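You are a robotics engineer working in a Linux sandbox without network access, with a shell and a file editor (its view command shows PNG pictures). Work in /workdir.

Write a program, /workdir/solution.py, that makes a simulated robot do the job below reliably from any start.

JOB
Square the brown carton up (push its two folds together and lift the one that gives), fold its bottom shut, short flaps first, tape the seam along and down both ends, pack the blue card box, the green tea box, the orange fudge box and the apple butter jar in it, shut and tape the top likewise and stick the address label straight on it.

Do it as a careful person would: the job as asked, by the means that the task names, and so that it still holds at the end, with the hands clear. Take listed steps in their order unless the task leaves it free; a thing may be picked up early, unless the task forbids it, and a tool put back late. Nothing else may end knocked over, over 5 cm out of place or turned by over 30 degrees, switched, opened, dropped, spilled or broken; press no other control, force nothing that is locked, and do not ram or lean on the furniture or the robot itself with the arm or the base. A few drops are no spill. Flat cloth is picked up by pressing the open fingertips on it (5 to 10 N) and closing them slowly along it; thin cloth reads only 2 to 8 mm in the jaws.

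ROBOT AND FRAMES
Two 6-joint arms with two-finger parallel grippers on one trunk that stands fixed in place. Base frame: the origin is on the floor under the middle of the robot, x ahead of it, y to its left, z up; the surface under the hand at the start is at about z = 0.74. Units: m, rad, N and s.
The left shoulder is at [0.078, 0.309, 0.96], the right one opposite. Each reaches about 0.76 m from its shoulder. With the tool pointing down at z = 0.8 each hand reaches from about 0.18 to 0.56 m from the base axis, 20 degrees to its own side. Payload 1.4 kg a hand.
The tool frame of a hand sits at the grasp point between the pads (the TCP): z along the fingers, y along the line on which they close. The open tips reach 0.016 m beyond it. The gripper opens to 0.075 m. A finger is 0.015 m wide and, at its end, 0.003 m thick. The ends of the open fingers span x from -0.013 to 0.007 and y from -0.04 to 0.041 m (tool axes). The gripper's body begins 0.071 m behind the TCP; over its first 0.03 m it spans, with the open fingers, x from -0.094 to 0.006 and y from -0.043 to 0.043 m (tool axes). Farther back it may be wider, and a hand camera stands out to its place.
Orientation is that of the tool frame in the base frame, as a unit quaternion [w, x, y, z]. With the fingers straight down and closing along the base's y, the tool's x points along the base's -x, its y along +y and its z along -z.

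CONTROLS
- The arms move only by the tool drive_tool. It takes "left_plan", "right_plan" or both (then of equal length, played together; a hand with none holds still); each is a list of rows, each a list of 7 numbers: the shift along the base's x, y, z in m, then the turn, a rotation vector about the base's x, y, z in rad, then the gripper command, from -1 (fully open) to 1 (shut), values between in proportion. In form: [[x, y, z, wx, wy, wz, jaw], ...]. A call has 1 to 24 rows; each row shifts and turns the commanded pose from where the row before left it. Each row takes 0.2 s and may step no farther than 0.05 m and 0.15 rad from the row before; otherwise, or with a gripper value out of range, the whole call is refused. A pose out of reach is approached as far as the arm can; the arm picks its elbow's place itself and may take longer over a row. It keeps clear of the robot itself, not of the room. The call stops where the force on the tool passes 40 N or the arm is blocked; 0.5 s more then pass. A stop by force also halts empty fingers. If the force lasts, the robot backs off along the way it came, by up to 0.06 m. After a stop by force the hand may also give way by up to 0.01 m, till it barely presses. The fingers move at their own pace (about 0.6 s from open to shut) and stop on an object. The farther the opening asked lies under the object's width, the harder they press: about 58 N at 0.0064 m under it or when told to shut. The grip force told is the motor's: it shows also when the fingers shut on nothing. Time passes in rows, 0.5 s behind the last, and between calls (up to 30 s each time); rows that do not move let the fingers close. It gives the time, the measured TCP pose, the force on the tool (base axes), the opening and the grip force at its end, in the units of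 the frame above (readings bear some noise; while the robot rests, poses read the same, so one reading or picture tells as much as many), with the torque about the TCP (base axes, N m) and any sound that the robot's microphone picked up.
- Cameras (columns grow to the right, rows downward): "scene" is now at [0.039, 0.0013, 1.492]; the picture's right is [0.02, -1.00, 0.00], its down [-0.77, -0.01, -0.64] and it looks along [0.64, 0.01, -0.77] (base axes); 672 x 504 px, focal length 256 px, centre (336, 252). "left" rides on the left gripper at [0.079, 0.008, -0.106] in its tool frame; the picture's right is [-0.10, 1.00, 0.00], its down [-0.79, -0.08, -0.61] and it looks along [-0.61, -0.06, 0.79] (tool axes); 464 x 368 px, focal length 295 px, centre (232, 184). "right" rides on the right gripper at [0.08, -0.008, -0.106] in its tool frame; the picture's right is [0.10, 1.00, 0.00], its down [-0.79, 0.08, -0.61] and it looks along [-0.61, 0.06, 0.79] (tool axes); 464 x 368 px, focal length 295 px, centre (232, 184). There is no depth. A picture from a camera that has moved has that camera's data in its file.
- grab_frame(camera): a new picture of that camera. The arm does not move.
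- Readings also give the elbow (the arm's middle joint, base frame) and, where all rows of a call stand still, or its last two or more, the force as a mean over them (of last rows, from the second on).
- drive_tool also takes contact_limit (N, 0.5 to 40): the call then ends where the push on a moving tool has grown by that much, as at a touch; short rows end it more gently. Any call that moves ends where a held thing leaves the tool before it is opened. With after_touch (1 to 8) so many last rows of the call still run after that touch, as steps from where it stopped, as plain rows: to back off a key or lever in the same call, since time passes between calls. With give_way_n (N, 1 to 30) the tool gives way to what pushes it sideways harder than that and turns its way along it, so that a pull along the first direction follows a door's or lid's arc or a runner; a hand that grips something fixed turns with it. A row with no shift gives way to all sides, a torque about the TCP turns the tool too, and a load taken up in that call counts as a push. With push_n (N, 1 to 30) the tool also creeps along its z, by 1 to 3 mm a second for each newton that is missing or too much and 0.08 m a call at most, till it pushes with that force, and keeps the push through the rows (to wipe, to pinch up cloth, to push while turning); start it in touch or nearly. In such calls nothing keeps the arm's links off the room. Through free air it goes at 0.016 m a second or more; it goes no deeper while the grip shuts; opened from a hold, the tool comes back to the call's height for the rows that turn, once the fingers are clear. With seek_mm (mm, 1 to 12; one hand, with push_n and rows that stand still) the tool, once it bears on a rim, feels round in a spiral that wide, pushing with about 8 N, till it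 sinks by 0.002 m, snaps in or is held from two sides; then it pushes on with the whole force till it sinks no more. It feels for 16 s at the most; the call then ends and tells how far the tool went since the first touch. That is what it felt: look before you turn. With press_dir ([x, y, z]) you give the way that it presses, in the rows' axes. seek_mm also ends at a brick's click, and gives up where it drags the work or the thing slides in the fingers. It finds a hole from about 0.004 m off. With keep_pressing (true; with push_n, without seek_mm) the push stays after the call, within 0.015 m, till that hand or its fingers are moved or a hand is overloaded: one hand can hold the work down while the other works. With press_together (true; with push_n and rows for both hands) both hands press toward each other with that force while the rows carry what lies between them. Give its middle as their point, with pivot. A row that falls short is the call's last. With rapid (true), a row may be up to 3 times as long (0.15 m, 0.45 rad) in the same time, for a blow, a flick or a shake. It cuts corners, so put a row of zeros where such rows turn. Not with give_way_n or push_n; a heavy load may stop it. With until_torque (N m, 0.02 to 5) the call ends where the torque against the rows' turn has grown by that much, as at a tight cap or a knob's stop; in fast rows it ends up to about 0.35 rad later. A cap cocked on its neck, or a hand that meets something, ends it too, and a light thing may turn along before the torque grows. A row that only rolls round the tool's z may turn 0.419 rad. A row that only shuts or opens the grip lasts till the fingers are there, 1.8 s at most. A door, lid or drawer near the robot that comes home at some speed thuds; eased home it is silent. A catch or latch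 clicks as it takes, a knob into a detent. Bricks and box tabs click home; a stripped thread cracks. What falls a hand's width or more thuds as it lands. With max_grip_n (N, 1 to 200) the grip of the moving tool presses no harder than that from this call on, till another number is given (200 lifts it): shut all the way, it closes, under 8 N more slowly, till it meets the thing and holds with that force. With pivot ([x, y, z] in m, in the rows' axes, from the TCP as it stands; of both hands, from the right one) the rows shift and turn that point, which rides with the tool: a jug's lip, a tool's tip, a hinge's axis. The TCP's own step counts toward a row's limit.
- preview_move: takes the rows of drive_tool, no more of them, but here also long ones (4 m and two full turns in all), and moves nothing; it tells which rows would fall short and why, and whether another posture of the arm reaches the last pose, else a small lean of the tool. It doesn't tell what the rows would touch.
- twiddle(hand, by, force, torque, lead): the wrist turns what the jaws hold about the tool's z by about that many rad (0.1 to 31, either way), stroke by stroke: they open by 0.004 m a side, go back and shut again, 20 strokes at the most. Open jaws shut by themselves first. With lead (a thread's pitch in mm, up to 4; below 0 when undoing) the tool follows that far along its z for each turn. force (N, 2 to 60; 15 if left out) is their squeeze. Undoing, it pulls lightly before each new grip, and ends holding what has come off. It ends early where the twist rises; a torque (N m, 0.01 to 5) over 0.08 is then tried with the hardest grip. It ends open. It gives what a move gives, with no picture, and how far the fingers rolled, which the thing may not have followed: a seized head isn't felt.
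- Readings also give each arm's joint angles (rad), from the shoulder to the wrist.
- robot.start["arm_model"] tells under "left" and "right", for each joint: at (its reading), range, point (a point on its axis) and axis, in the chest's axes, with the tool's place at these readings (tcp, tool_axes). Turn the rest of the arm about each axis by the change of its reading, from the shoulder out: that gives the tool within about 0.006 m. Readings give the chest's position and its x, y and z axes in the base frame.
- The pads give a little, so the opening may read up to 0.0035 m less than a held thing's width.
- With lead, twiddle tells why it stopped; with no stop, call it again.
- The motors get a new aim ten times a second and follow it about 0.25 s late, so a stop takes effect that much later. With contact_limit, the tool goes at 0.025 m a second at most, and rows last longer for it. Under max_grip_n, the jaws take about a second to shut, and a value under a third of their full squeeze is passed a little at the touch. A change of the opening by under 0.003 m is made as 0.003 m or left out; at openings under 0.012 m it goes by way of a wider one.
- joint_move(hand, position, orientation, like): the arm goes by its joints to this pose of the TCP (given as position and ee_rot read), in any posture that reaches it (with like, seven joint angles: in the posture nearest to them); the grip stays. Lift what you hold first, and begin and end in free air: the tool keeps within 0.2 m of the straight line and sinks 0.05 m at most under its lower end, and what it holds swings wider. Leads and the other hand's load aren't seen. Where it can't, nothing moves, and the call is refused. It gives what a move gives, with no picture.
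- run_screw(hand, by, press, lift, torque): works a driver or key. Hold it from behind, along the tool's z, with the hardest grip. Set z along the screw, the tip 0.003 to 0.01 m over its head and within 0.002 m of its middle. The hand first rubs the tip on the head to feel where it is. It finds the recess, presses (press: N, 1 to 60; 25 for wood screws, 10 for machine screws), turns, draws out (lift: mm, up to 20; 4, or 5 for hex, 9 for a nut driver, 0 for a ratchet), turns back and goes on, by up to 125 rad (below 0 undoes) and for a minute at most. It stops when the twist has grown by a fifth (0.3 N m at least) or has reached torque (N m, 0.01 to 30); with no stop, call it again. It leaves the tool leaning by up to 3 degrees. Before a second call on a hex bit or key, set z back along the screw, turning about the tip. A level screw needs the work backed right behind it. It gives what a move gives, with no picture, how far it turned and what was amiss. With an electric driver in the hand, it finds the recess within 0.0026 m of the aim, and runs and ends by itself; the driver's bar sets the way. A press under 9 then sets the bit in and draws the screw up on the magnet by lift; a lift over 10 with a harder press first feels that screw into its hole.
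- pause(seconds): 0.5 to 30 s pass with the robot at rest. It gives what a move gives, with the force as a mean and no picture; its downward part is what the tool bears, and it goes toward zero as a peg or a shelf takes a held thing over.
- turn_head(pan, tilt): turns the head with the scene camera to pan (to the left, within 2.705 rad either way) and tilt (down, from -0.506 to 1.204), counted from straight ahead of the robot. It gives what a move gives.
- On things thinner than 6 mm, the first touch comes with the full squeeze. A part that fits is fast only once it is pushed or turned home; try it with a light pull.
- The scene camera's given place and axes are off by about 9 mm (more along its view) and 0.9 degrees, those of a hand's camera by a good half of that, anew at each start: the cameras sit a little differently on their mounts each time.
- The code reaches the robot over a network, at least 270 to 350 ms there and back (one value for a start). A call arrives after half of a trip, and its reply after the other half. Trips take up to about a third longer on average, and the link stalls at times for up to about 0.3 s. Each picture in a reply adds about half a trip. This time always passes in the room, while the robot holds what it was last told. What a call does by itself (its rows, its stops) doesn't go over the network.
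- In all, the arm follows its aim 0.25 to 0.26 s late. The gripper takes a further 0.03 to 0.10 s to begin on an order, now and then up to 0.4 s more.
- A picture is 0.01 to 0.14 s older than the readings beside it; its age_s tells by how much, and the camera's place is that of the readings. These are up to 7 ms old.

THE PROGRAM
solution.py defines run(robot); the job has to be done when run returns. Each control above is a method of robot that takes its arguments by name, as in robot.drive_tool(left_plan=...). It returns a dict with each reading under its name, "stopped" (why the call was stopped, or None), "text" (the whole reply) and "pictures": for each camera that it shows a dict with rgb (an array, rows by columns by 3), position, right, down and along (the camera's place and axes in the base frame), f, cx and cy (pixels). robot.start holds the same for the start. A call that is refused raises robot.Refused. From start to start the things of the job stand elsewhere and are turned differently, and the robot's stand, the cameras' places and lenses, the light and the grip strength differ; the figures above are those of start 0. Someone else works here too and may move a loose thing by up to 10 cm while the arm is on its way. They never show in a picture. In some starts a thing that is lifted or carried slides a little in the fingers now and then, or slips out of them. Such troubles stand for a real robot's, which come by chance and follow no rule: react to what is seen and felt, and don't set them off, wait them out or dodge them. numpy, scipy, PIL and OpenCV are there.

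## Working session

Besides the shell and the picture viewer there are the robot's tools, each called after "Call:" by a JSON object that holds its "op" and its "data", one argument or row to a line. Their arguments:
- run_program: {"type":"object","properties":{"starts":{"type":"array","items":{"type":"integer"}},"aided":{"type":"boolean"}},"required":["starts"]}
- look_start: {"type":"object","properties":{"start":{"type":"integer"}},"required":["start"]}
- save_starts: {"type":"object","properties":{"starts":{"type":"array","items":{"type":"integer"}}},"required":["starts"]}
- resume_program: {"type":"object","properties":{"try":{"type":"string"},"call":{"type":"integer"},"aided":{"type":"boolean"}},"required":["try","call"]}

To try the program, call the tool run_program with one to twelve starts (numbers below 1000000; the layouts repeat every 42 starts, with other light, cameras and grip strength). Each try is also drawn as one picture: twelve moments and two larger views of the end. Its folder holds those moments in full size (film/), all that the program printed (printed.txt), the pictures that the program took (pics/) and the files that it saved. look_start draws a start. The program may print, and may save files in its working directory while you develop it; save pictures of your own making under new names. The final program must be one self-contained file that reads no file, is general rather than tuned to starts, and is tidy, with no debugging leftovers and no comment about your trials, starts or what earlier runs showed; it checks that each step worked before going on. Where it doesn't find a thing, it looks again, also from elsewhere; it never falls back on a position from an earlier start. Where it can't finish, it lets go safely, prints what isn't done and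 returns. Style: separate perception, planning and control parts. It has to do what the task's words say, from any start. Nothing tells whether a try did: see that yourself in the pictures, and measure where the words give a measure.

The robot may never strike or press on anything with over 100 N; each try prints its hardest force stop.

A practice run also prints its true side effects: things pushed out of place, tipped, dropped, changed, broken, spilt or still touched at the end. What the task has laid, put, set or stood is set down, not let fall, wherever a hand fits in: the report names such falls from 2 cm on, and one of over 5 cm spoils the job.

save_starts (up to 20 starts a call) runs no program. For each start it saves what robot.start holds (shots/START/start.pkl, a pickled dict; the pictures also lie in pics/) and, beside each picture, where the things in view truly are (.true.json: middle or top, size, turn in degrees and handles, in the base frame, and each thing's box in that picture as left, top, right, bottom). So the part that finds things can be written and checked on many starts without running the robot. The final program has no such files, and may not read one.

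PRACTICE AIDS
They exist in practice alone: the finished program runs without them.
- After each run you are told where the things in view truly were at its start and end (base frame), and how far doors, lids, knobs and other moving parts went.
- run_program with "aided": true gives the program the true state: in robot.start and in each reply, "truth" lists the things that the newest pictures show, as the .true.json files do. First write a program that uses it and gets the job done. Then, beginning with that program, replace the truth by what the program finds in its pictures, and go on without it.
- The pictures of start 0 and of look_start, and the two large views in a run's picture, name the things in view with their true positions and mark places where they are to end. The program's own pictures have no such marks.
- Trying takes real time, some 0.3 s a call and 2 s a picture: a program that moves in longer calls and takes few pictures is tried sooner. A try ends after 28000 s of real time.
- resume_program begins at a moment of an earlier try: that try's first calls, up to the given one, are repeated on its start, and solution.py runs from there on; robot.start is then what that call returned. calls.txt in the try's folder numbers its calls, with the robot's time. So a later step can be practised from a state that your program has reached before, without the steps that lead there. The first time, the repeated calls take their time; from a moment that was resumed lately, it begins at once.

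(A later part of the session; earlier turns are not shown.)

View /workdir/v/a.png

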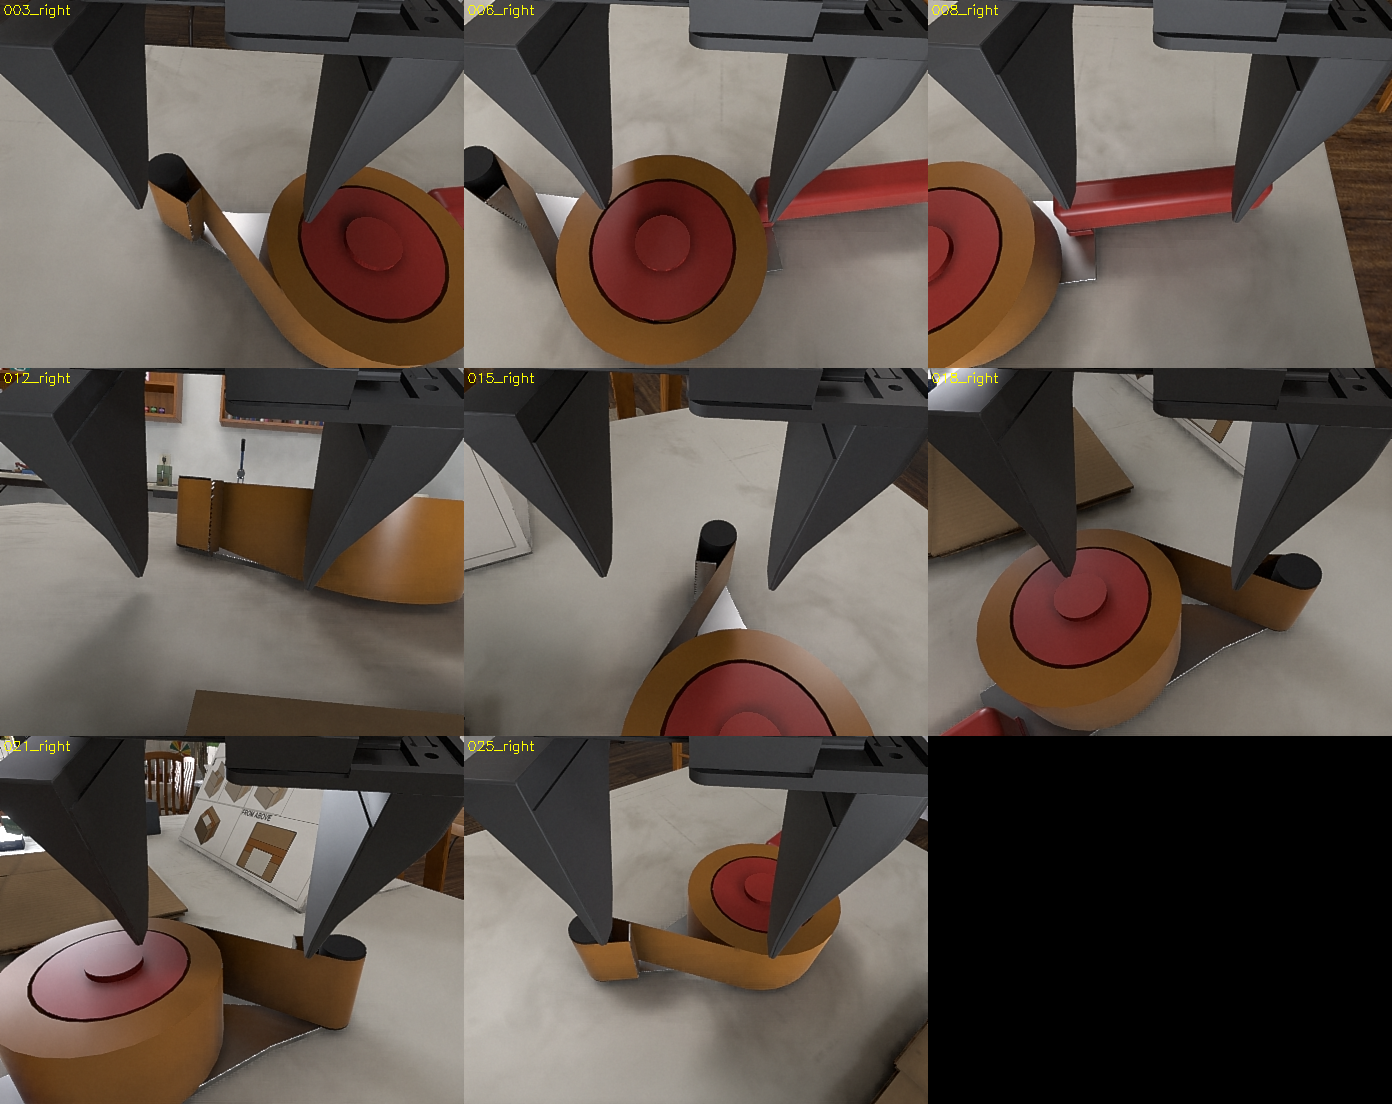

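```bash
cd /workdir; cat > vis.py <<'E'
from lib import *
import glob
def load(n): return pickle.load(open(sorted(glob.glob('/workdir/runs/%s_*/log.pkl'%n))[-1],'rb'))
def cam(p): return np.array(p['position']),np.array([p['right'],p['down'],p['along']]),p['f'],p['cx'],p['cy']
def proj(p,X):
    o,M,f,cx,cy=cam(p); Y=(np.asarray(X)-o)@M.T
    return np.stack([cx+f*Y[...,0]/Y[...,2]-.5,cy+f*Y[...,1]/Y[...,2]-.5],-1)
def back(p,uv,z):
    o,M,f,cx,cy=cam(p); uv=np.asarray(uv,float)
    d=np.stack([(uv[...,0]+.5-cx)/f,(uv[...,1]+.5-cy)/f,np.ones(uv.shape[:-1])],-1)@M
    return o+d*((z-o[2])/d[...,2])[...,None]
def ortho(p,z,x0,x1,y0,y1,res,grid=0.01):
    xs=np.arange(x0,x1,res); ys=np.arange(y1,y0,-res)
    X,Y=np.meshgrid(xs,ys); uv=proj(p,np.stack([X,Y,X*0+z],-1)).astype(np.float32)
    im=cv2.remap(np.ascontiguousarray(p['rgb'][...,::-1]),uv[...,0],uv[...,1],cv2.INTER_CUBIC)
    if grid:
        for x in np.arange(np.ceil(x0/grid)*grid,x1,grid):
            for y in np.arange(np.ceil(y0/grid)*grid,y1,grid):
                cv2.circle(im,(int(round((x-x0)/res)),int(round((y1-y)/res))),1,(255,255,0),-1)
    return im
E
python3 - <<'E'
from vis import *
lg=load('007'); P=[r['pictures']['right'] for r in lg]
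a=[ortho(P[i],0.792,.46,.56,-.57,-.47,0.0003) for i in (0,1,4,5)]
b=[ortho(P[i],0.794,.22,.56,-.62,-.45,0.00051) for i in (1,2)]
a=np.hstack(a); b=np.hstack(b)
W=min(a.shape[1],b.shape[1])
c=np.hstack([cv2.resize(P[i]['rgb'][::-1,::-1,::-1][y:y+110,x:x+111],None,fx=3,fy=3,interpolation=cv2.INTER_CUBIC) for i,x,y in ((0,130,140),(3,150,90),(4,200,140),(7,90,160))])
W=min(W,c.shape[1])
cv2.imwrite('v/a.png',np.vstack([a[:,:W],b[:,:W],c[:,:W]]))
E
```

```text
(no output)
```

View /workdir/v/a.png

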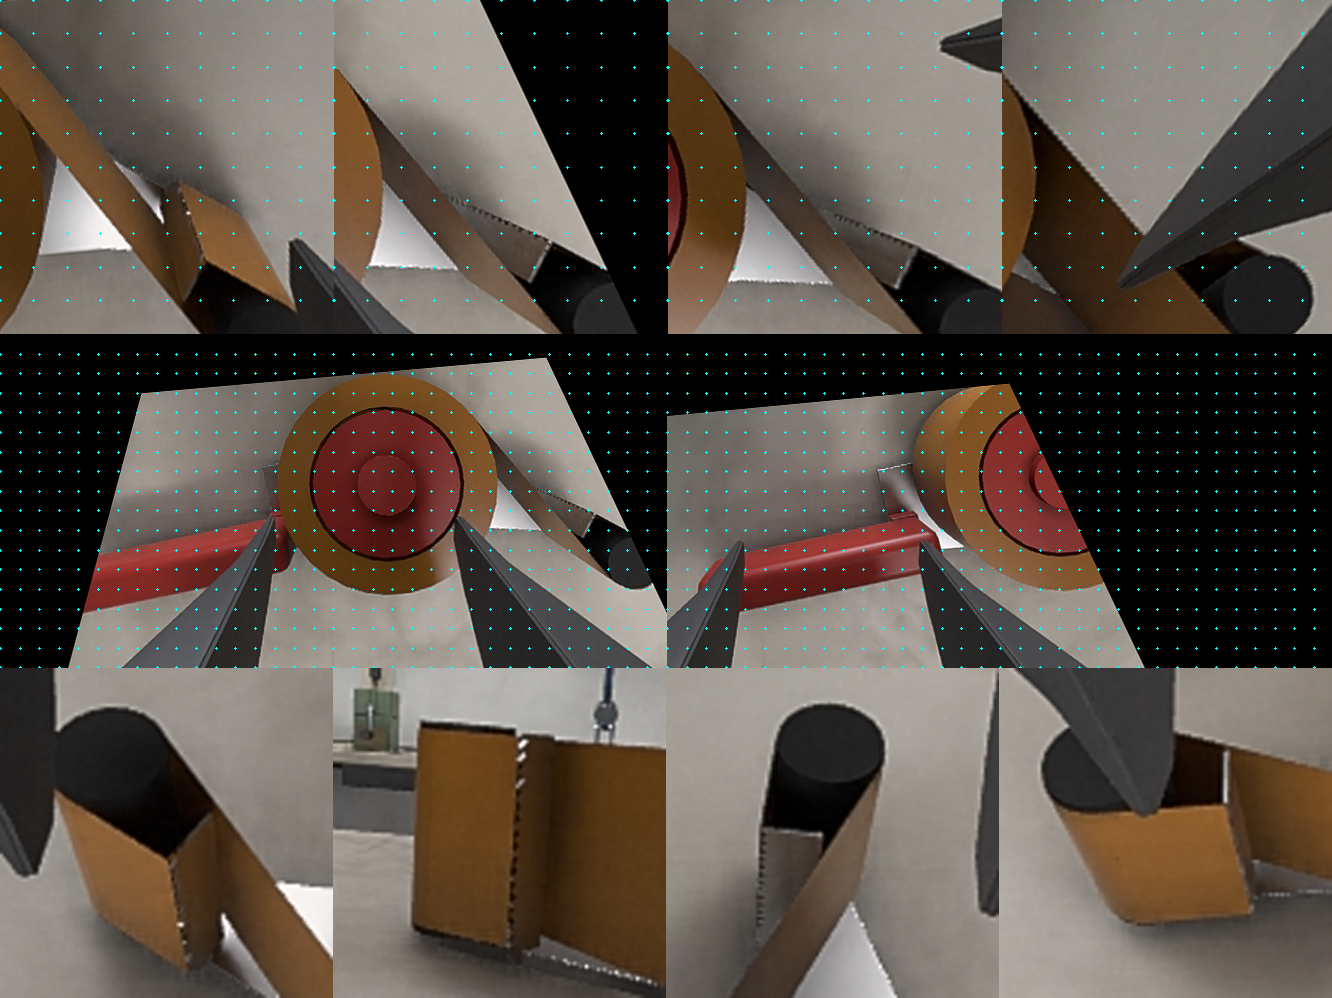

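```bash
cd /workdir
cat > e.py <<'E'
def run(robot):
    b=Bot(robot)
    # look at the left hand with the right camera
    b.go2(([.36,.10,.88],DOWN),([.36,-.12,.93],Rz(90)@Ry(-45)@DOWN))
    b.pic(Rr); b.grip(L,1); b.pic(Rr)
    b.go(L,[.36,.10,.88],Rz(-90)@DOWN); b.pic(Rr); b.grip(L,-1); b.pic(Rr); b.grip(L,1)
    b.go(Rr,[.36,-.3,.9],DOWN,1); b.pic(Rr); b.pic(L)
    RL=Rx(-35)@DOWN; RR=Rx(35)@DOWN
    dL=RL[:,2]*0.016; dR=RR[:,2]*0.016
    b.go2((V(.37,.01,.80)-dL,RL),(V(.37,-.41,.80)-dR,RR))
    for h,y,d in((L,.01,dL),(Rr,-.41,dR)):
        b.go(h,V(.37,y,.765)-d)
        r=b.go(h,V(.37,y,.725)-d,step=0.004,contact_limit=4); print(b.p(h)+d)
        b.go(h,b.p(h)+V(0,0,0.002)); b.pic(h)
    b.pic('scene');b.tr()
    for i in range(6):
        b.go2((b.p(L)+V(0,-.005,0),RL),(b.p(Rr)+V(0,.005,0),RR)); b.tr()
    b.pic(L);b.pic(Rr);b.pic('scene');b.tr()
E
./mk.sh e.py
```

```text
(no output)
```

Call:
{"op": "run_program", "data": {
  "starts": [11],
  "aided": true
}}

```text
start 11: the program ran to its end; ended at 38 s after 31 calls; force stops 0; side effects: none; picture: runs/008_start11/film.png
truly, at the start (base frame, m): blue card box middle [0.27, 0.08, 0.75], turned 3.0 degrees; brown carton inside top [0.325, -0.12, 0.823], turned -90.0 degrees; green tea box middle [0.304, 0.257, 0.759], turned 120.0 degrees; orange fudge box middle [0.46, 0.26, 0.755], turned 13.0 degrees; apple butter jar middle [0.487, 0.031, 0.764], turned 107.0 degrees; address label middle [0.515, 0.14, 0.815], turned -90.0 degrees; brown carton left bottom flap middle [0.283, -0.09, 0.748], turned to 0.0 degrees (shut 90.0, open 0.0); brown carton front bottom flap middle [0.279, -0.12, 0.742], turned to 0.0 degrees (shut 90.0, open 0.0); brown carton left wall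 middle [0.37, -0.09, 0.748], turned to 2.0 degrees (shut 90.0, open 0.0); brown carton left top flap middle [0.457, -0.09, 0.748], turned to 0.0 degrees (shut 90.0, open 0.0); brown carton back bottom flap middle [0.279, -0.28, 0.751], turned to 0.0 degrees (shut 90.0, open 0.0); brown carton front top flap middle [0.461, -0.12, 0.742], turned to 0.0 degrees (shut 90.0, open 0.0); brown carton back wall middle [0.37, -0.28, 0.751], turned to 178.0 degrees (shut 90.0, open 0.0); brown carton back top flap middle [0.461, -0.28, 0.751], turned to 0.0 degrees (shut 90.0, open 0.0); label feeder middle [0.541, 0.14, 0.777], turned -90.0 degrees; leaflet middle [0.709, -0.22, 0.873], turned -90.0 degrees
truly, at the end (base frame, m): brown carton middle [0.37, -0.12, 0.742], turned -90.0 degrees; blue card box middle [0.27, 0.08, 0.75], turned 3.0 degrees; brown carton inside top [0.325, -0.12, 0.823], turned -90.0 degrees; green tea box middle [0.304, 0.257, 0.759], turned 120.0 degrees; orange fudge box middle [0.46, 0.26, 0.755], turned 13.0 degrees; apple butter jar middle [0.487, 0.031, 0.764], turned 107.0 degrees; address label middle [0.515, 0.14, 0.815], turned -90.0 degrees; brown carton right wall middle [0.37, -0.31, 0.745], turned to 2.0 degrees (shut 90.0, open 0.0); brown carton left wall middle [0.37, -0.09, 0.748], turned to 2.0 degrees (shut 90.0, open 0.0); brown carton back wall middle [0.37, -0.28, 0.751], turned to 178.0 degrees (shut 90.0, open 0.0); brown carton left bottom flap middle [0.283, -0.09, 0.748], turned to 0.0 degrees (shut 90.0, open 0.0); brown carton right bottom flap middle [0.283, -0.31, 0.745], turned to -0.0 degrees (shut 90.0, open 0.0); brown carton left top flap middle [0.457, -0.09, 0.748], turned to 0.0 degrees (shut 90.0,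 open 0.0); brown carton back top flap middle [0.461, -0.28, 0.751], turned to 0.0 degrees (shut 90.0, open 0.0); brown carton back bottom flap middle [0.279, -0.28, 0.751], turned to 0.0 degrees (shut 90.0, open 0.0); brown carton front bottom flap middle [0.279, -0.12, 0.742], turned to 0.0 degrees (shut 90.0, open 0.0)
truly, parts that move: brown carton left bottom flap turns from 90 (shut) to 0 (open) degrees: 0 at the start, 0 to 0 on the way, 0 at the end; brown carton front bottom flap turns from 90 (shut) to 0 (open) degrees: 0 at the start, 0 to 0 on the way, 0 at the end; brown carton left wall turns from 90 (shut) to 0 (open) degrees: 2 at the start, 2 to 2 on the way, 2 at the end; brown carton left top flap turns from 90 (shut) to 0 (open) degrees: 0 at the start, 0 to 0 on the way, 0 at the end; brown carton back bottom flap turns from 90 (shut) to 0 (open) degrees: 0 at the start, 0 to 0 on the way, 0 at the end; brown carton front top flap turns from 90 (shut) to 0 (open) degrees: 0 at the start, 0 to 0 on the way, 0 at the end; brown carton back wall turns from 90 (shut) to 0 (open) degrees: 178 at the start, 178 to 178 on the way, 178 at the end; brown carton back top flap turns from 90 (shut) to 0 (open) degrees: 0 at the start, 0 to 0 on the way, 0 at the end
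gap 0.0
23s l [0.371 0.019 0.782] err [1 0 4] 0.5deg F [ 0.  -0.8  2.1] gap 0.0
  STOP stopped in row 2 (left hand): the force on the tool changed by as much as was asked; the commanded pose now lies on the row's line, as far along as the tool got
24s l [0.37  0.019 0.781] err [ 0  0 43] 0.4deg F [-0.4 -0.3 -0.3] gap 0.0
[0.3699 0.0098 0.7677]
26s l [0.37  0.019 0.781] err [ 0  0 -2] 0.2deg F [-0.4  0.1 -0.2] gap 0.0
27s r [ 0.37 -0.42  0.78] err [ 0 -1  1] 0.2deg F [-2.8  2.1  2.5] gap 0.0
  STOP stopped in row 2 (right hand): the force on the tool changed by as much as was asked; the commanded pose now lies on the row's line, as far along as the tool got
28s r [ 0.369 -0.42   0.779] err [-1  0 41] 0.3deg F [0.3 0.1 0. ] gap 0.0
[ 0.3689 -0.4103  0.7657]
29s r [ 0.369 -0.419  0.779] err [ 0  0 -2] 0.0deg F [ 1.  -0.5 -1. ] gap 0.0
   T bbf=0 btf=0 bw=178 fbf=0 ftf=0 lbf=0 ltf=0 lw=2 rbf=0 rw=2 [0.37, -0.12, 0.742] -90.0 0
31s l [0.369 0.015 0.782] err [-1  1  1] 0.1deg F [-1.2  1.   0.2] gap 0.0
31s r [ 0.368 -0.416  0.78 ] err [ 0 -2  1] 0.4deg F [ 1.5 -2.4 -0.6] gap 0.0
   T bbf=0 btf=0 bw=178 fbf=0 ftf=0 lbf=0 ltf=0 lw=2 rbf=0 rw=2 [0.37, -0.12, 0.742] -90.0 0
32s l [0.368 0.01  0.783] err [ 0 -1  1] 0.2deg F [-1.8  1.8  1.6] gap 0.0
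32s r [ 0.368 -0.41   0.78 ] err [0 1 0] 0.5deg F [ 1.5 -2.1 -0.7] gap 0.0
   T bbf=0 btf=0 bw=178 fbf=0 ftf=0 lbf=0 ltf=0 lw=2 rbf=0 rw=2 [0.37, -0.12, 0.742] -90.0 0
33s l [0.369 0.005 0.783] err [0 1 0] 0.4deg F [-1.3  1.4  1.6] gap 0.0
33s r [ 0.368 -0.406  0.78 ] err [ 0 -1  0] 0.4deg F [ 3.  -2.7 -1.9] gap 0.0
   T bbf=0 btf=0 bw=178 fbf=0 ftf=0 lbf=0 ltf=0 lw=2 rbf=0 rw=2 [0.37, -0.12, 0.742] -90.0 0
34s l [0.368 0.    0.782] err [-1  0 -1] 0.3deg F [ 0.6 -0.2  0. ] gap 0.0
34s r [ 0.369 -0.4    0.78 ] err [1 1 0] 0.2deg F [ 1.9 -1.7 -0.7] gap 0.0
   T bbf=0 btf=0 bw=178 fbf=0 ftf=0 lbf=0 ltf=0 lw=2 rbf=0 rw=2 [0.37, -0.12, 0.742] -90.0 0
36s l [ 0.37  -0.004  0.783] err [2 1 1] 0.3deg F [ 2.9 -1.3 -1.5] gap 0.0
36s r [ 0.368 -0.395  0.779] err [-1  1 -1] 0.5deg F [-0.4  1.  -0.8] gap 0.0
   T bbf=0 btf=0 bw=178 fbf=0 ftf=0 lbf=0 ltf=0 lw=2 rbf=0 rw=2 [0.37, -0.12, 0.742] -90.0 0
36s l [ 0.369 -0.009  0.783] err [-1  0 -1] 0.5deg F [-0.1  0.4  1.4] gap 0.0
36s r [ 0.368 -0.39   0.778] err [ 1  0 -1] 0.2deg F [ 3.5 -2.1 -1.7] gap 0.0
   T bbf=0 btf=0 bw=178 fbf=0 ftf=0 lbf=0 ltf=0 lw=2 rbf=0 rw=2 [0.37, -0.12, 0.742] -90.0 0
   T bbf=0 btf=0 bw=178 fbf=0 ftf=0 lbf=0 ltf=0 lw=2 rbf=0 rw=2 [0.37, -0.12, 0.742] -90.0 0
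```

```bash
cd /workdir; python3 hm.py 008 3 1.0 0 1 2 3 4 5
```

```text
(no output)
```

View /workdir/v/a.png

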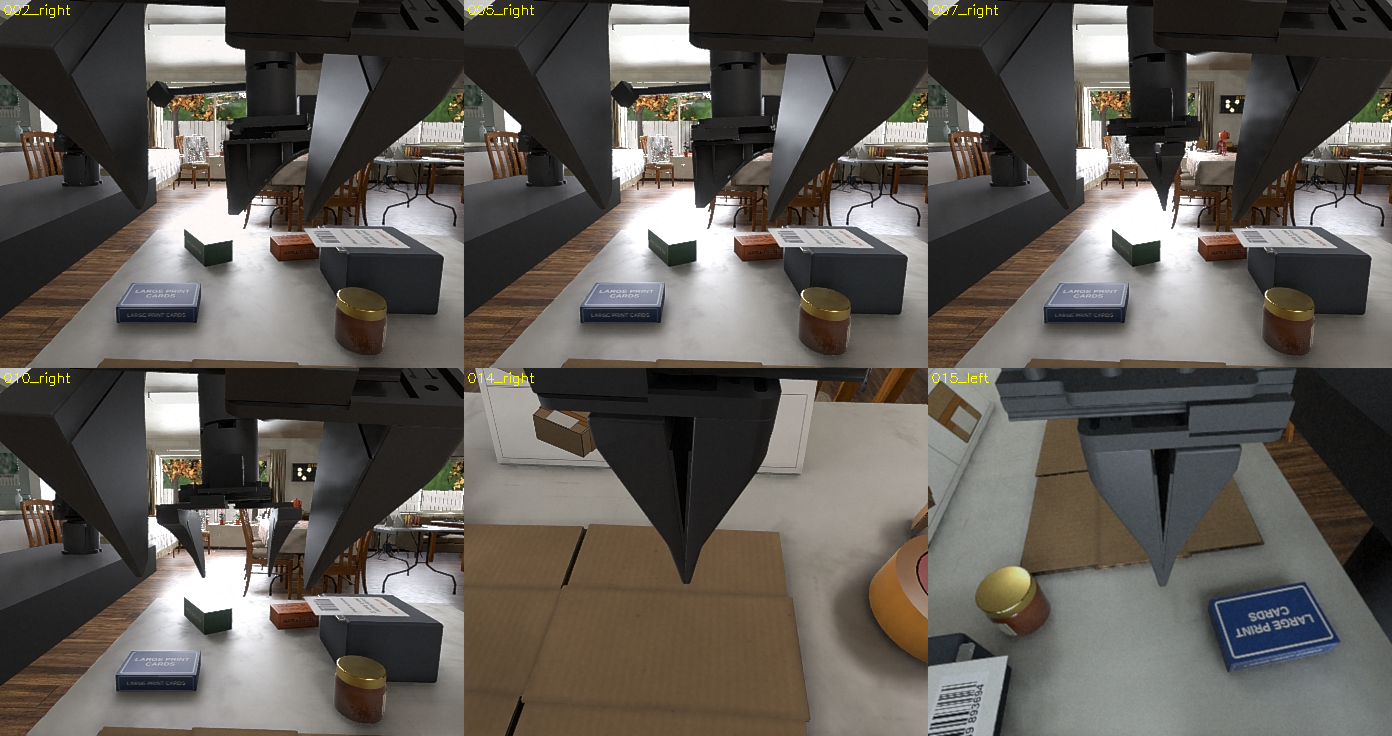

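```bash
cd /workdir
cat > e.py <<'E'
def run(robot):
    b=Bot(robot)
    def raw(rows,**kw):
        r=b.note(robot.drive_tool(right_plan=rows,**kw)); return r
    def pr(t=''): print(t,np.round(b.p(Rr)*1000,1),np.round(np.degrees(logr(b.R(Rr)@DOWN.T)),1),b.F(Rr),b.r.get('right_mean force',''),(b.r['stopped'] or '')[:30])
    b.go(Rr,[.37,-.42,.80],DOWN,1)
    for i in range(4): raw([[0,0,-.002,0,0,0,1]]); pr('dn2')
    for i in range(4): raw([[0,0,.002,0,0,0,1]]); pr('up2')
    raw([[0,0,-.01,0,0,0,1]]*3); pr('dn30')
    for i in range(9): raw([[0,0,-.004,0,0,0,1]]); pr('dn4')
    b.pic(Rr)
    raw([[0,0,0,0,0,0,1]]*3); pr('zero')
    raw([[0,0,0,0,0,0,1]]*3); pr('zero')
    for i in range(3): raw([[0,0,.004,0,0,0,1]]); pr('up4')
    raw([[0,0,.01,0,0,0,1]]*3); pr('up30')
    raw([[0,0,-.005,0,0,0,1]]*14,contact_limit=8); pr('cl8'); print(b.r['stopped'])
    raw([[0,0,0,0,0,0,1]]*6,push_n=5); pr('push5'); print(b.r['text'][:300])
    raw([[0,0,0,0,0,0,1]]*3); pr('zero')
    raw([[0,0,0,0,0,0,1]]*6,push_n=10,keep_pressing=True); pr('push10')
    raw([[0,0,0,0,0,0,1]]*3); pr('zero')
    raw([[0,0,.01,0,0,0,1]]*3); pr('up30')
    print(robot.preview_move(right_plan=[[.3,0,0,0,0,0,1]])['text'])
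E
./mk.sh e.py
```

```text
(no output)
```

Call:
{"op": "run_program", "data": {
  "starts": [11]
}}

```text
start 11: the program ran to its end; ended at 41 s after 33 calls; force stops 0; side effects: none; picture: runs/009_start11/film.png
truly, at the start (base frame, m): blue card box middle [0.27, 0.08, 0.75], turned 3.0 degrees; brown carton inside top [0.325, -0.12, 0.823], turned -90.0 degrees; green tea box middle [0.304, 0.257, 0.759], turned 120.0 degrees; orange fudge box middle [0.46, 0.26, 0.755], turned 13.0 degrees; apple butter jar middle [0.487, 0.031, 0.764], turned 107.0 degrees; address label middle [0.515, 0.14, 0.815], turned -90.0 degrees; brown carton left bottom flap middle [0.283, -0.09, 0.748], turned to 0.0 degrees (shut 90.0, open 0.0); brown carton front bottom flap middle [0.279, -0.12, 0.742], turned to 0.0 degrees (shut 90.0, open 0.0); brown carton left wall middle [0.37, -0.09, 0.748], turned to 2.0 degrees (shut 90.0, open 0.0); brown carton left top flap middle [0.457, -0.09, 0.748], turned to 0.0 degrees (shut 90.0, open 0.0); brown carton back bottom flap middle [0.279, -0.28, 0.751], turned to 0.0 degrees (shut 90.0, open 0.0); brown carton front top flap middle [0.461, -0.12, 0.742], turned to 0.0 degrees (shut 90.0, open 0.0); brown carton back wall middle [0.37, -0.28, 0.751], turned to 178.0 degrees (shut 90.0, open 0.0); brown carton back top flap middle [0.461, -0.28, 0.751], turned to 0.0 degrees (shut 90.0, open 0.0); label feeder middle [0.541, 0.14, 0.777], turned -90.0 degrees; leaflet middle [0.709, -0.22, 0.873], turned -90.0 degrees
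truly, at the end (base frame, m): blue card box middle [0.27, 0.08, 0.75], turned 3.0 degrees; brown carton inside top [0.325, -0.12, 0.823], turned -90.0 degrees; green tea box middle [0.304, 0.257, 0.759], turned 120.0 degrees; orange fudge box middle [0.46, 0.26, 0.755], turned 13.0 degrees; apple butter jar middle [0.487, 0.031, 0.764], turned 107.0 degrees; address label middle [0.515, 0.14, 0.815], turned -90.0 degrees; brown carton right wall middle [0.37, -0.31, 0.745], turned to 2.0 degrees (shut 90.0, open 0.0); red tape gun middle [0.384, -0.536, 0.769], turned 10.0 degrees; brown carton back wall middle [0.37, -0.28, 0.751], turned to 178.0 degrees (shut 90.0, open 0.0); brown carton right bottom flap middle [0.283, -0.31, 0.745], turned to -0.0 degrees (shut 90.0, open 0.0); brown carton back bottom flap middle [0.279, -0.28, 0.751], turned to 0.0 degrees (shut 90.0, open 0.0); brown carton back top flap middle [0.461, -0.28, 0.751], turned to 0.0 degrees (shut 90.0, open 0.0); brown carton front bottom flap middle [0.279, -0.12, 0.742], turned to 0.0 degrees (shut 90.0, open 0.0); brown carton front top flap middle [0.461, -0.12, 0.742], turned to 0.0 degrees (shut 90.0, open 0.0); brown carton left wall middle [0.37, -0.09, 0.748], turned to 2.0 degrees (shut 90.0, open 0.0); brown carton left bottom flap middle [0.283, -0.09, 0.748], turned to 0.0 degrees (shut 90.0, open 0.0)
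truly, parts that move: brown carton left bottom flap turns from 90 (shut) to 0 (open) degrees: 0 at the start, 0 to 0 on the way, 0 at the end; brown carton front bottom flap turns from 90 (shut) to 0 (open) degrees: 0 at the start, 0 to 0 on the way, 0 at the end; brown carton left wall turns from 90 (shut) to 0 (open) degrees: 2 at the start, 2 to 2 on the way, 2 at the end; brown carton left top flap turns from 90 (shut) to 0 (open) degrees: 0 at the start, 0 to 0 on the way, 0 at the end; brown carton back bottom flap turns from 90 (shut) to 0 (open) degrees: 0 at the start, 0 to 0 on the way, 0 at the end; brown carton front top flap turns from 90 (shut) to 0 (open) degrees: 0 at the start, 0 to 0 on the way, 0 at the end; brown carton back wall turns from 90 (shut) to 0 (open) degrees: 178 at the start, 178 to 178 on the way, 178 at the end; brown carton back top flap turns from 90 (shut) to 0 (open) degrees: 0 at the start, 0 to 0 on the way, 0 at the end
 0.7 1.4]  
up2 [ 368.8 -421.2  795.1] [-0.2  0.2 -0.1] [ 1.4 -0.1 -1.6]  
up2 [ 368.1 -420.8  796.1] [-0.1  0.6 -0.1] [ 0.3  0.2 -0.7]  
up2 [ 368.1 -421.1  797.5] [-0.2  0.5 -0.1] [-0.3 -0.8 -0.6]  
dn30 [ 370.9 -421.9  772.5] [-0.3  0.   0. ] [-0.1 -0.1  0.9]  
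dn4 [ 370.7 -422.4  768.2] [-0.3 -0.1 -0.1] [-0.1  1.1  0.8]  
dn4 [ 370.4 -422.   764. ] [-0.3  0.   0. ] [-0.9  0.4  1. ]  
dn4 [ 370.2 -421.8  760. ] [-0.3  0.   0. ] [-1.2  0.2  0.8]  
dn4 [ 370.4 -422.2  756.6] [-0.3 -0.1  0. ] [ 0.4 -0.1  0.1]  
dn4 [ 370.5 -422.1  754.5] [-0.3 -0.1  0. ] [-0.4  0.2  2.7]  
dn4 [ 370.6 -422.1  754.1] [-0.3 -0.2  0. ] [-1.5  1.3  4.5]  
dn4 [ 370.6 -422.5  753.8] [-0.3 -0.2 -0.1] [-3.   1.6  7.4]  
dn4 [ 370.7 -422.5  753.5] [-0.3 -0.1 -0.1] [-3.3  1.1  9.9]  
dn4 [ 370.9 -422.2  753.2] [-0.3  0.   0. ] [-2.9  1.2 11.4]  
zero [ 370.9 -422.2  753.3] [-0.3  0.   0. ] [-3.8  0.5 10.8] [-2.98, 1.08, 11.16] 
zero [ 371.  -422.2  753.3] [-0.3  0.   0. ] [-1.9  0.8 10.8] [-2.67, 0.89, 10.95] 
up4 [ 371.2 -421.7  753.7] [-0.3  0.   0. ] [-1.8 -0.4  8.5] [-2.67, 0.89, 10.95] 
up4 [ 371.1 -422.3  754. ] [-0.3  0.   0. ] [ 2.  -1.1  6.5] [-2.67, 0.89, 10.95] 
up4 [ 371.1 -421.4  754.5] [-0.3  0.   0.1] [ 2.4 -0.7  4.2] [-2.67, 0.89, 10.95] 
up30 [ 367.8 -420.2  773.8] [-0.1  0.6  0.1] [-1.7 -0.6 -2.1] [-2.67, 0.89, 10.95] 
cl8 [ 369.7 -422.3  755. ] [-0.5  0.1 -0.1] [ 1.7 -0.4 -0.3] [-2.67, 0.89, 10.95] stopped in row 8 (right hand):
stopped in row 8 (right hand): the force on the tool changed by as much as was asked; the commanded pose now lies on the row's line, as far along as the tool got
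push5 [ 369.8 -422.2  754. ] [-0.3  0.3 -0.1] [-3.  -0.1  5.7] [-3.07, 0.83, 5.5] 
time: 33.8
left_position: [0.3236, 0.5272, 0.9573]
left_ee_rot: [-0.001, -0.001, 1.0, 0.007]
left_force: [-0.9, -0.6, -0.9]
left_mean force: [0.05, -0.21, -0.13]
left_wrist_torque: [0.04, -0.01, 0.02]
left_finger_gap: 0.075
left_finger_force: 0.1
left_joint angles: [-0.63, 0.424, 0.0, 1.4, 1.312, 1.
zero [ 369.8 -422.2  754. ] [-0.3  0.3 -0.1] [-2.7  0.8  6.2] [-2.13, 1.02, 5.67] 
push10 [ 369.8 -422.3  753.4] [-0.3  0.3 -0.1] [-1.9  1.4 10.4] [-2.67, 1.06, 10.05] 
zero [ 369.9 -422.   753.3] [-0.3  0.3  0. ] [-1.8 -0.3 11.2] [-2.66, 1.08, 11.03] 
up30 [ 368.7 -422.3  763.6] [-0.2  0.5 -0.2] [ 4.  -0.4 -2.1] [-2.66, 1.08, 11.03] 
right hand would fall short: row 1 (row 1: the arm can't take that pose from this posture; short by 0.134 m and 0.0 rad; no clear posture reaches the last pose from here)
```

```bash
cd /workdir
python3 - <<'E'
s=open('lib.py').read()
a=s.index('    def rows(s'); b=s.index('    def go(s,h')
s=s[:a]+'''    def rows(s,paths,**kw):
        """paths: hand -> list of (p,R,jaw)"""
        n=max(len(v) for v in paths.values())
        for i in range(0,n,24):
            a={}
            for h,path in paths.items():
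                p,R=s.cmd[h]; rows=[]; q=s.q(h)
                for pp,RR,j in path[i:i+24]:
                    d=pp-p; w=logr(RR@R.T)
                    k=min(1,0.0499/max(1e-9,np.linalg.norm(d)),0.149/max(1e-9,np.linalg.norm(w)))
                    d=d*k;w=w*k
                    rows.append([*map(float,d),*map(float,w),float(j)]); p,R=p+d,rotv(w)@R; s.jaw[h]=j
                    q,e=ARM[h].ik(p,R,q)
                    if e>0.002: print('  IK',h,np.round(p,3),np.round(q,2),round(e,3))
                a[h+'_plan']=rows; s.cmd[h]=(p,R)
            r=s.note(s.robot.drive_tool(**a,**kw))
            if r['stopped']:
                print('  STOP',r['stopped'][:150])
                for h in paths: s.cmd[h]=(s.p(h),s.R(h))
                break
        return r
    def path(s,h,pts,step=0.04,astep=0.12,n=None):
        p,R=s.cmd[h]; out=[]; jaw=s.jaw[h]
        for w in pts:
            p1=p if w[0] is None else np.array(w[0],float); R1=R if w[1] is None else w[1]
            if len(w)>2 and w[2] is not None: jaw=w[2]
            d=p1-p; a=logr(R1@R.T)
            m=n or int(max(np.linalg.norm(d)/step,np.linalg.norm(a)/astep))+1
            out+=[(p+d*k/m,rotv(a*k/m)@R,jaw) for k in range(1,m+1)]
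            p,R=p1,R1
        return out
    def tip(s,h): return s.p(h)+s.R(h)@TIP
'''+s[b:]
s=s.replace("        s.note(s.r)\n","        s.note(s.r); s.cmd={h:(s.p(h),s.R(h)) for h in ARM}\n")
s=s.replace("L,Rr='left','right'\n","L,Rr='left','right'\nTIP=V(0,0,0.016)\ndef T(p,R,jaw=None): return (np.array(p,float)-R@TIP,R,jaw)\n")
s=s.replace("""print('%.0fs'%s.r['time'],h[0],np.round(s.p(h),3),e,'F',s.F(h),'gap',s.gap(h))""","""print('%.0fs'%s.r['time'],h[0],'tip',np.round(s.tip(h)*1000).astype(int),e,'F',np.round(s.F(h)).astype(int),'g%.1f'%(s.gap(h)*1000))""")
s=s.replace("""        print('   T',' '.join(sorted(o)),c.get('centre'),c.get('yaw'),c.get('tilt'))""","""        print('   T',' '.join(sorted(x for x in o if not x.endswith('=0'))),c.get('centre'),c.get('yaw'),c.get('tilt'))""")
open('lib.py','w').write(s)
E
cat > e.py <<'E'
def run(robot):
    b=Bot(robot)
    RL=Rx(-45)@DOWN; RR=Rx(45)@DOWN
    b.go2(T([.37,.01,.80],RL,1),T([.37,-.41,.80],RR,1))
    b.go2(T([.37,.005,.736],RL),T([.37,-.405,.736],RR),step=0.015)
    b.pic('scene');b.tr()
    b.go2(T([.37,-.02,.736],RL),T([.37,-.38,.736],RR),step=0.005)
    b.pic(L);b.pic(Rr);b.pic('scene');b.tr()
    for th in (4,8,15,30,45,60,75,90,100):
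        a=np.radians(th); r=0.15
        b.go(Rr,*T([.37,-.228-r*np.cos(a),.738+r*np.sin(a)],RR),step=0.006)
        b.pic('scene');b.show(L);b.tr()
        if th in(8,30,90): b.pic(Rr)
    b.go(Rr,*T([.37,-.32,.9],RR),step=0.01); b.pic('scene');b.tr()
    b.note(robot.pause(seconds=10)); b.pic('scene');b.tr()
E
./mk.sh e.py
```

```text
(no output)
```

Call:
{"op": "run_program", "data": {
  "starts": [11],
  "aided": true
}}

```text
start 11: the program ran to its end; ended at 48 s after 32 calls; force stops 0; side effects: care carton is still touched; care carton left is still touched; picture: runs/010_start11/film.png
truly, at the start (base frame, m): blue card box middle [0.27, 0.08, 0.75], turned 3.0 degrees; brown carton inside top [0.325, -0.12, 0.823], turned -90.0 degrees; green tea box middle [0.304, 0.257, 0.759], turned 120.0 degrees; orange fudge box middle [0.46, 0.26, 0.755], turned 13.0 degrees; apple butter jar middle [0.487, 0.031, 0.764], turned 107.0 degrees; address label middle [0.515, 0.14, 0.815], turned -90.0 degrees; brown carton left bottom flap middle [0.283, -0.09, 0.748], turned to 0.0 degrees (shut 90.0, open 0.0); brown carton front bottom flap middle [0.279, -0.12, 0.742], turned to 0.0 degrees (shut 90.0, open 0.0); brown carton left wall middle [0.37, -0.09, 0.748], turned to 2.0 degrees (shut 90.0, open 0.0); brown carton left top flap middle [0.457, -0.09, 0.748], turned to 0.0 degrees (shut 90.0, open 0.0); brown carton back bottom flap middle [0.279, -0.28, 0.751], turned to 0.0 degrees (shut 90.0, open 0.0); brown carton front top flap middle [0.461, -0.12, 0.742], turned to 0.0 degrees (shut 90.0, open 0.0); brown carton back wall middle [0.37, -0.28, 0.751], turned to 178.0 degrees (shut 90.0, open 0.0); brown carton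 back top flap middle [0.461, -0.28, 0.751], turned to 0.0 degrees (shut 90.0, open 0.0); label feeder middle [0.541, 0.14, 0.777], turned -90.0 degrees; leaflet middle [0.709, -0.22, 0.873], turned -90.0 degrees
truly, at the end (base frame, m): brown carton middle [0.368, -0.132, 0.742], turned -90.0 degrees; blue card box middle [0.27, 0.08, 0.75], turned 3.0 degrees; brown carton inside top [0.324, -0.132, 0.823], turned -90.0 degrees; green tea box middle [0.304, 0.257, 0.759], turned 120.0 degrees; orange fudge box middle [0.46, 0.26, 0.755], turned 13.0 degrees; apple butter jar middle [0.487, 0.031, 0.764], turned 107.0 degrees; address label middle [0.515, 0.14, 0.815], turned -90.0 degrees; brown carton left wall middle [0.368, -0.102, 0.748], turned to 2.0 degrees (shut 90.0, open 0.0); brown carton left top flap middle [0.456, -0.101, 0.748], turned to 0.0 degrees (shut 90.0, open 0.0); brown carton left bottom flap middle [0.281, -0.102, 0.748], turned to 0.0 degrees (shut 90.0, open 0.0); brown carton front top flap middle [0.46, -0.131, 0.742], turned to 0.0 degrees (shut 90.0, open 0.0); brown carton front bottom flap middle [0.277, -0.133, 0.742], turned to 0.0 degrees (shut 90.0, open 0.0); brown carton back wall middle [0.37, -0.292, 0.751], turned to 178.0 degrees (shut 90.0, open 0.0); brown carton back top flap middle [0.461, -0.291, 0.751], turned to 0.0 degrees (shut 90.0, open 0.0); brown carton back bottom flap middle [0.278, -0.293, 0.751], turned to 0.0 degrees (shut 90.0, open 0.0); label feeder middle [0.541, 0.14, 0.777], turned -90.0 degrees
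truly, parts that move: brown carton left bottom flap turns from 90 (shut) to 0 (open) degrees: 0 at the start, 0 to 0 on the way, 0 at the end; brown carton front bottom flap turns from 90 (shut) to 0 (open) degrees: 0 at the start, 0 to 0 on the way, 0 at the end; brown carton left wall turns from 90 (shut) to 0 (open) degrees: 2 at the start, 2 to 2 on the way, 2 at the end; brown carton left top flap turns from 90 (shut) to 0 (open) degrees: 0 at the start, 0 to 0 on the way, 0 at the end; brown carton back bottom flap turns from 90 (shut) to 0 (open) degrees: 0 at the start, 0 to 0 on the way, 0 at the end; brown carton front top flap turns from 90 (shut) to 0 (open) degrees: 0 at the start, 0 to 0 on the way, 0 at the end; brown carton back wall turns from 90 (shut) to 0 (open) degrees: 178 at the start, 178 to 178 on the way, 178 at the end; brown carton back top flap turns from 90 (shut) to 0 (open) degrees: 0 at the start, 0 to 0 on the way, 0 at the end
4s l tip [369  11 800] err [-1  1  0] 0.5deg F [-4  3  2] g0.0
4s r tip [ 370 -411  800] err [0 0 0] 0.8deg F [-5  3  2] g0.0
5s l tip [371   5 740] err [1 0 4] 0.2deg F [-5  4  5] g0.0
5s r tip [ 378 -408  759] err [ 7 -3 23] 2.3deg F [-2  0  9] g0.0
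   T bw=178 lw=2 None None None
8s l tip [372 -19 741] err [2 1 4] 0.7deg F [-2  2  4] g0.0
8s r tip [ 381 -390  755] err [ 10 -10  19] 3.4deg F [ 1 -4  8] g0.0
   T bw=178 lw=2 rw=2 [0.368, -0.131, 0.742] -90.0 0
11s r tip [ 378 -381  757] err [ 7 -3  8] 2.4deg F [ 1 -2  3] g0.0
11s l tip [372 -20 741]  F [0 2 3] g0.0
   T bw=178 lw=2 rw=2 [0.368, -0.131, 0.742] -90.0 0
13s r tip [ 375 -378  761] err [ 5 -2  2] 1.7deg F [ 2 -1  0] g0.0
13s l tip [372 -20 741]  F [-1  1  2] g0.0
   T bw=178 lw=2 rw=2 [0.368, -0.131, 0.742] -90.0 0
15s r tip [ 370 -373  776] err [ 0  0 -1] 0.5deg F [ 4 -4 -2] g0.0
15s l tip [372 -20 741]  F [-2  1  2] g0.0
   T bw=178 lw=2 rw=2 [0.368, -0.132, 0.742] -90.0 0
18s r tip [ 369 -360  812] err [-1 -2 -1] 0.3deg F [ 1 -2 -1] g0.0
18s l tip [372 -20 741]  F [-2  1  2] g0.0
   T bw=178 lw=2 rw=2 [0.368, -0.132, 0.742] -90.0 0
21s r tip [ 369 -336  843] err [-1 -2 -1] 0.3deg F [ 2 -2 -1] g0.0
21s l tip [372 -20 741]  F [-1  1  3] g0.0
   T bw=178 lw=2 rw=2 [0.368, -0.132, 0.742] -90.0 0
24s r tip [ 369 -306  867] err [-1 -3 -1] 0.1deg F [ 2 -1 -1] g0.0
24s l tip [372 -20 741]  F [-1  1  2] g0.0
   T bw=178 lw=2 rw=2 [0.368, -0.132, 0.742] -90.0 0
27s r tip [ 369 -268  881] err [-1 -2 -2] 0.3deg F [ 3 -3  0] g0.0
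27s l tip [372 -20 741]  F [-1  0  2] g0.0
   T bw=178 lw=2 rw=2 [0.368, -0.132, 0.742] -90.0 0
29s r tip [ 369 -230  886] err [-1 -2 -2] 0.3deg F [ 1 -1 -1] g0.0
29s l tip [372 -20 741]  F [-1  1  2] g0.0
   T bw=178 lw=2 rw=2 [0.368, -0.132, 0.742] -90.0 0
32s r tip [ 369 -204  884] err [-1 -2 -1] 0.4deg F [-3  0  1] g0.0
32s l tip [372 -20 741]  F [0 1 1] g0.0
   T bw=178 lw=2 rw=2 [0.368, -0.132, 0.742] -90.0 0
36s r tip [ 371 -320  901] err [1 0 1] 0.4deg F [-3  2  0] g0.0
   T bw=178 lw=2 rw=2 [0.368, -0.132, 0.742] -90.0 0
   T bw=178 lw=2 rw=2 [0.368, -0.132, 0.742] -90.0 0
```

```bash
cd /workdir; python3 hm.py 010 3 1.0 1 2 3
```

```text
(no output)
```

View /workdir/v/a.png

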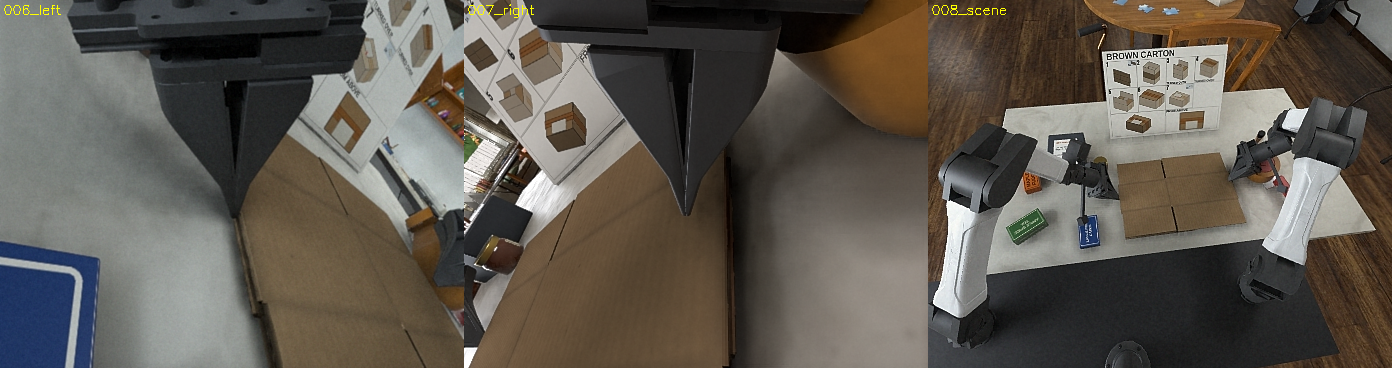

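```bash
cd /workdir; cat > e.py <<'E'
def run(robot):
    b=Bot(robot)
    RL=Rx(-35)@DOWN; RR=Rx(15)@DOWN
    b.go2(T([.37,.01,.80],RL,1),T([.37,-.405,.80],RR,1))
    b.go2(T([.37,.005,.736],RL),T([.37,-.403,.737],RR),step=0.015)
    b.go2(T([.37,-.018,.736],RL),T([.37,-.382,.738],RR),step=0.005)
    b.pic(L);b.pic(Rr);b.pic('scene');b.tr()
    for th in (5,10,20,40,60,75,90,100):
        a=np.radians(th); r=0.153
        b.go(Rr,*T([.37,-.228-r*np.cos(a),.738+r*np.sin(a)],Rx(min(15+th,60))@DOWN),step=0.006)
        b.pic('scene');b.tr()
        if th in(10,40,90): b.pic(Rr)
    b.show(L)
    b.go(Rr,*T([.37,-.32,.9],Rx(60)@DOWN),step=0.01); b.pic('scene');b.tr()
    b.note(robot.pause(seconds=10)); b.pic('scene');b.tr()
E
./mk.sh e.py
```

```text
(no output)
```

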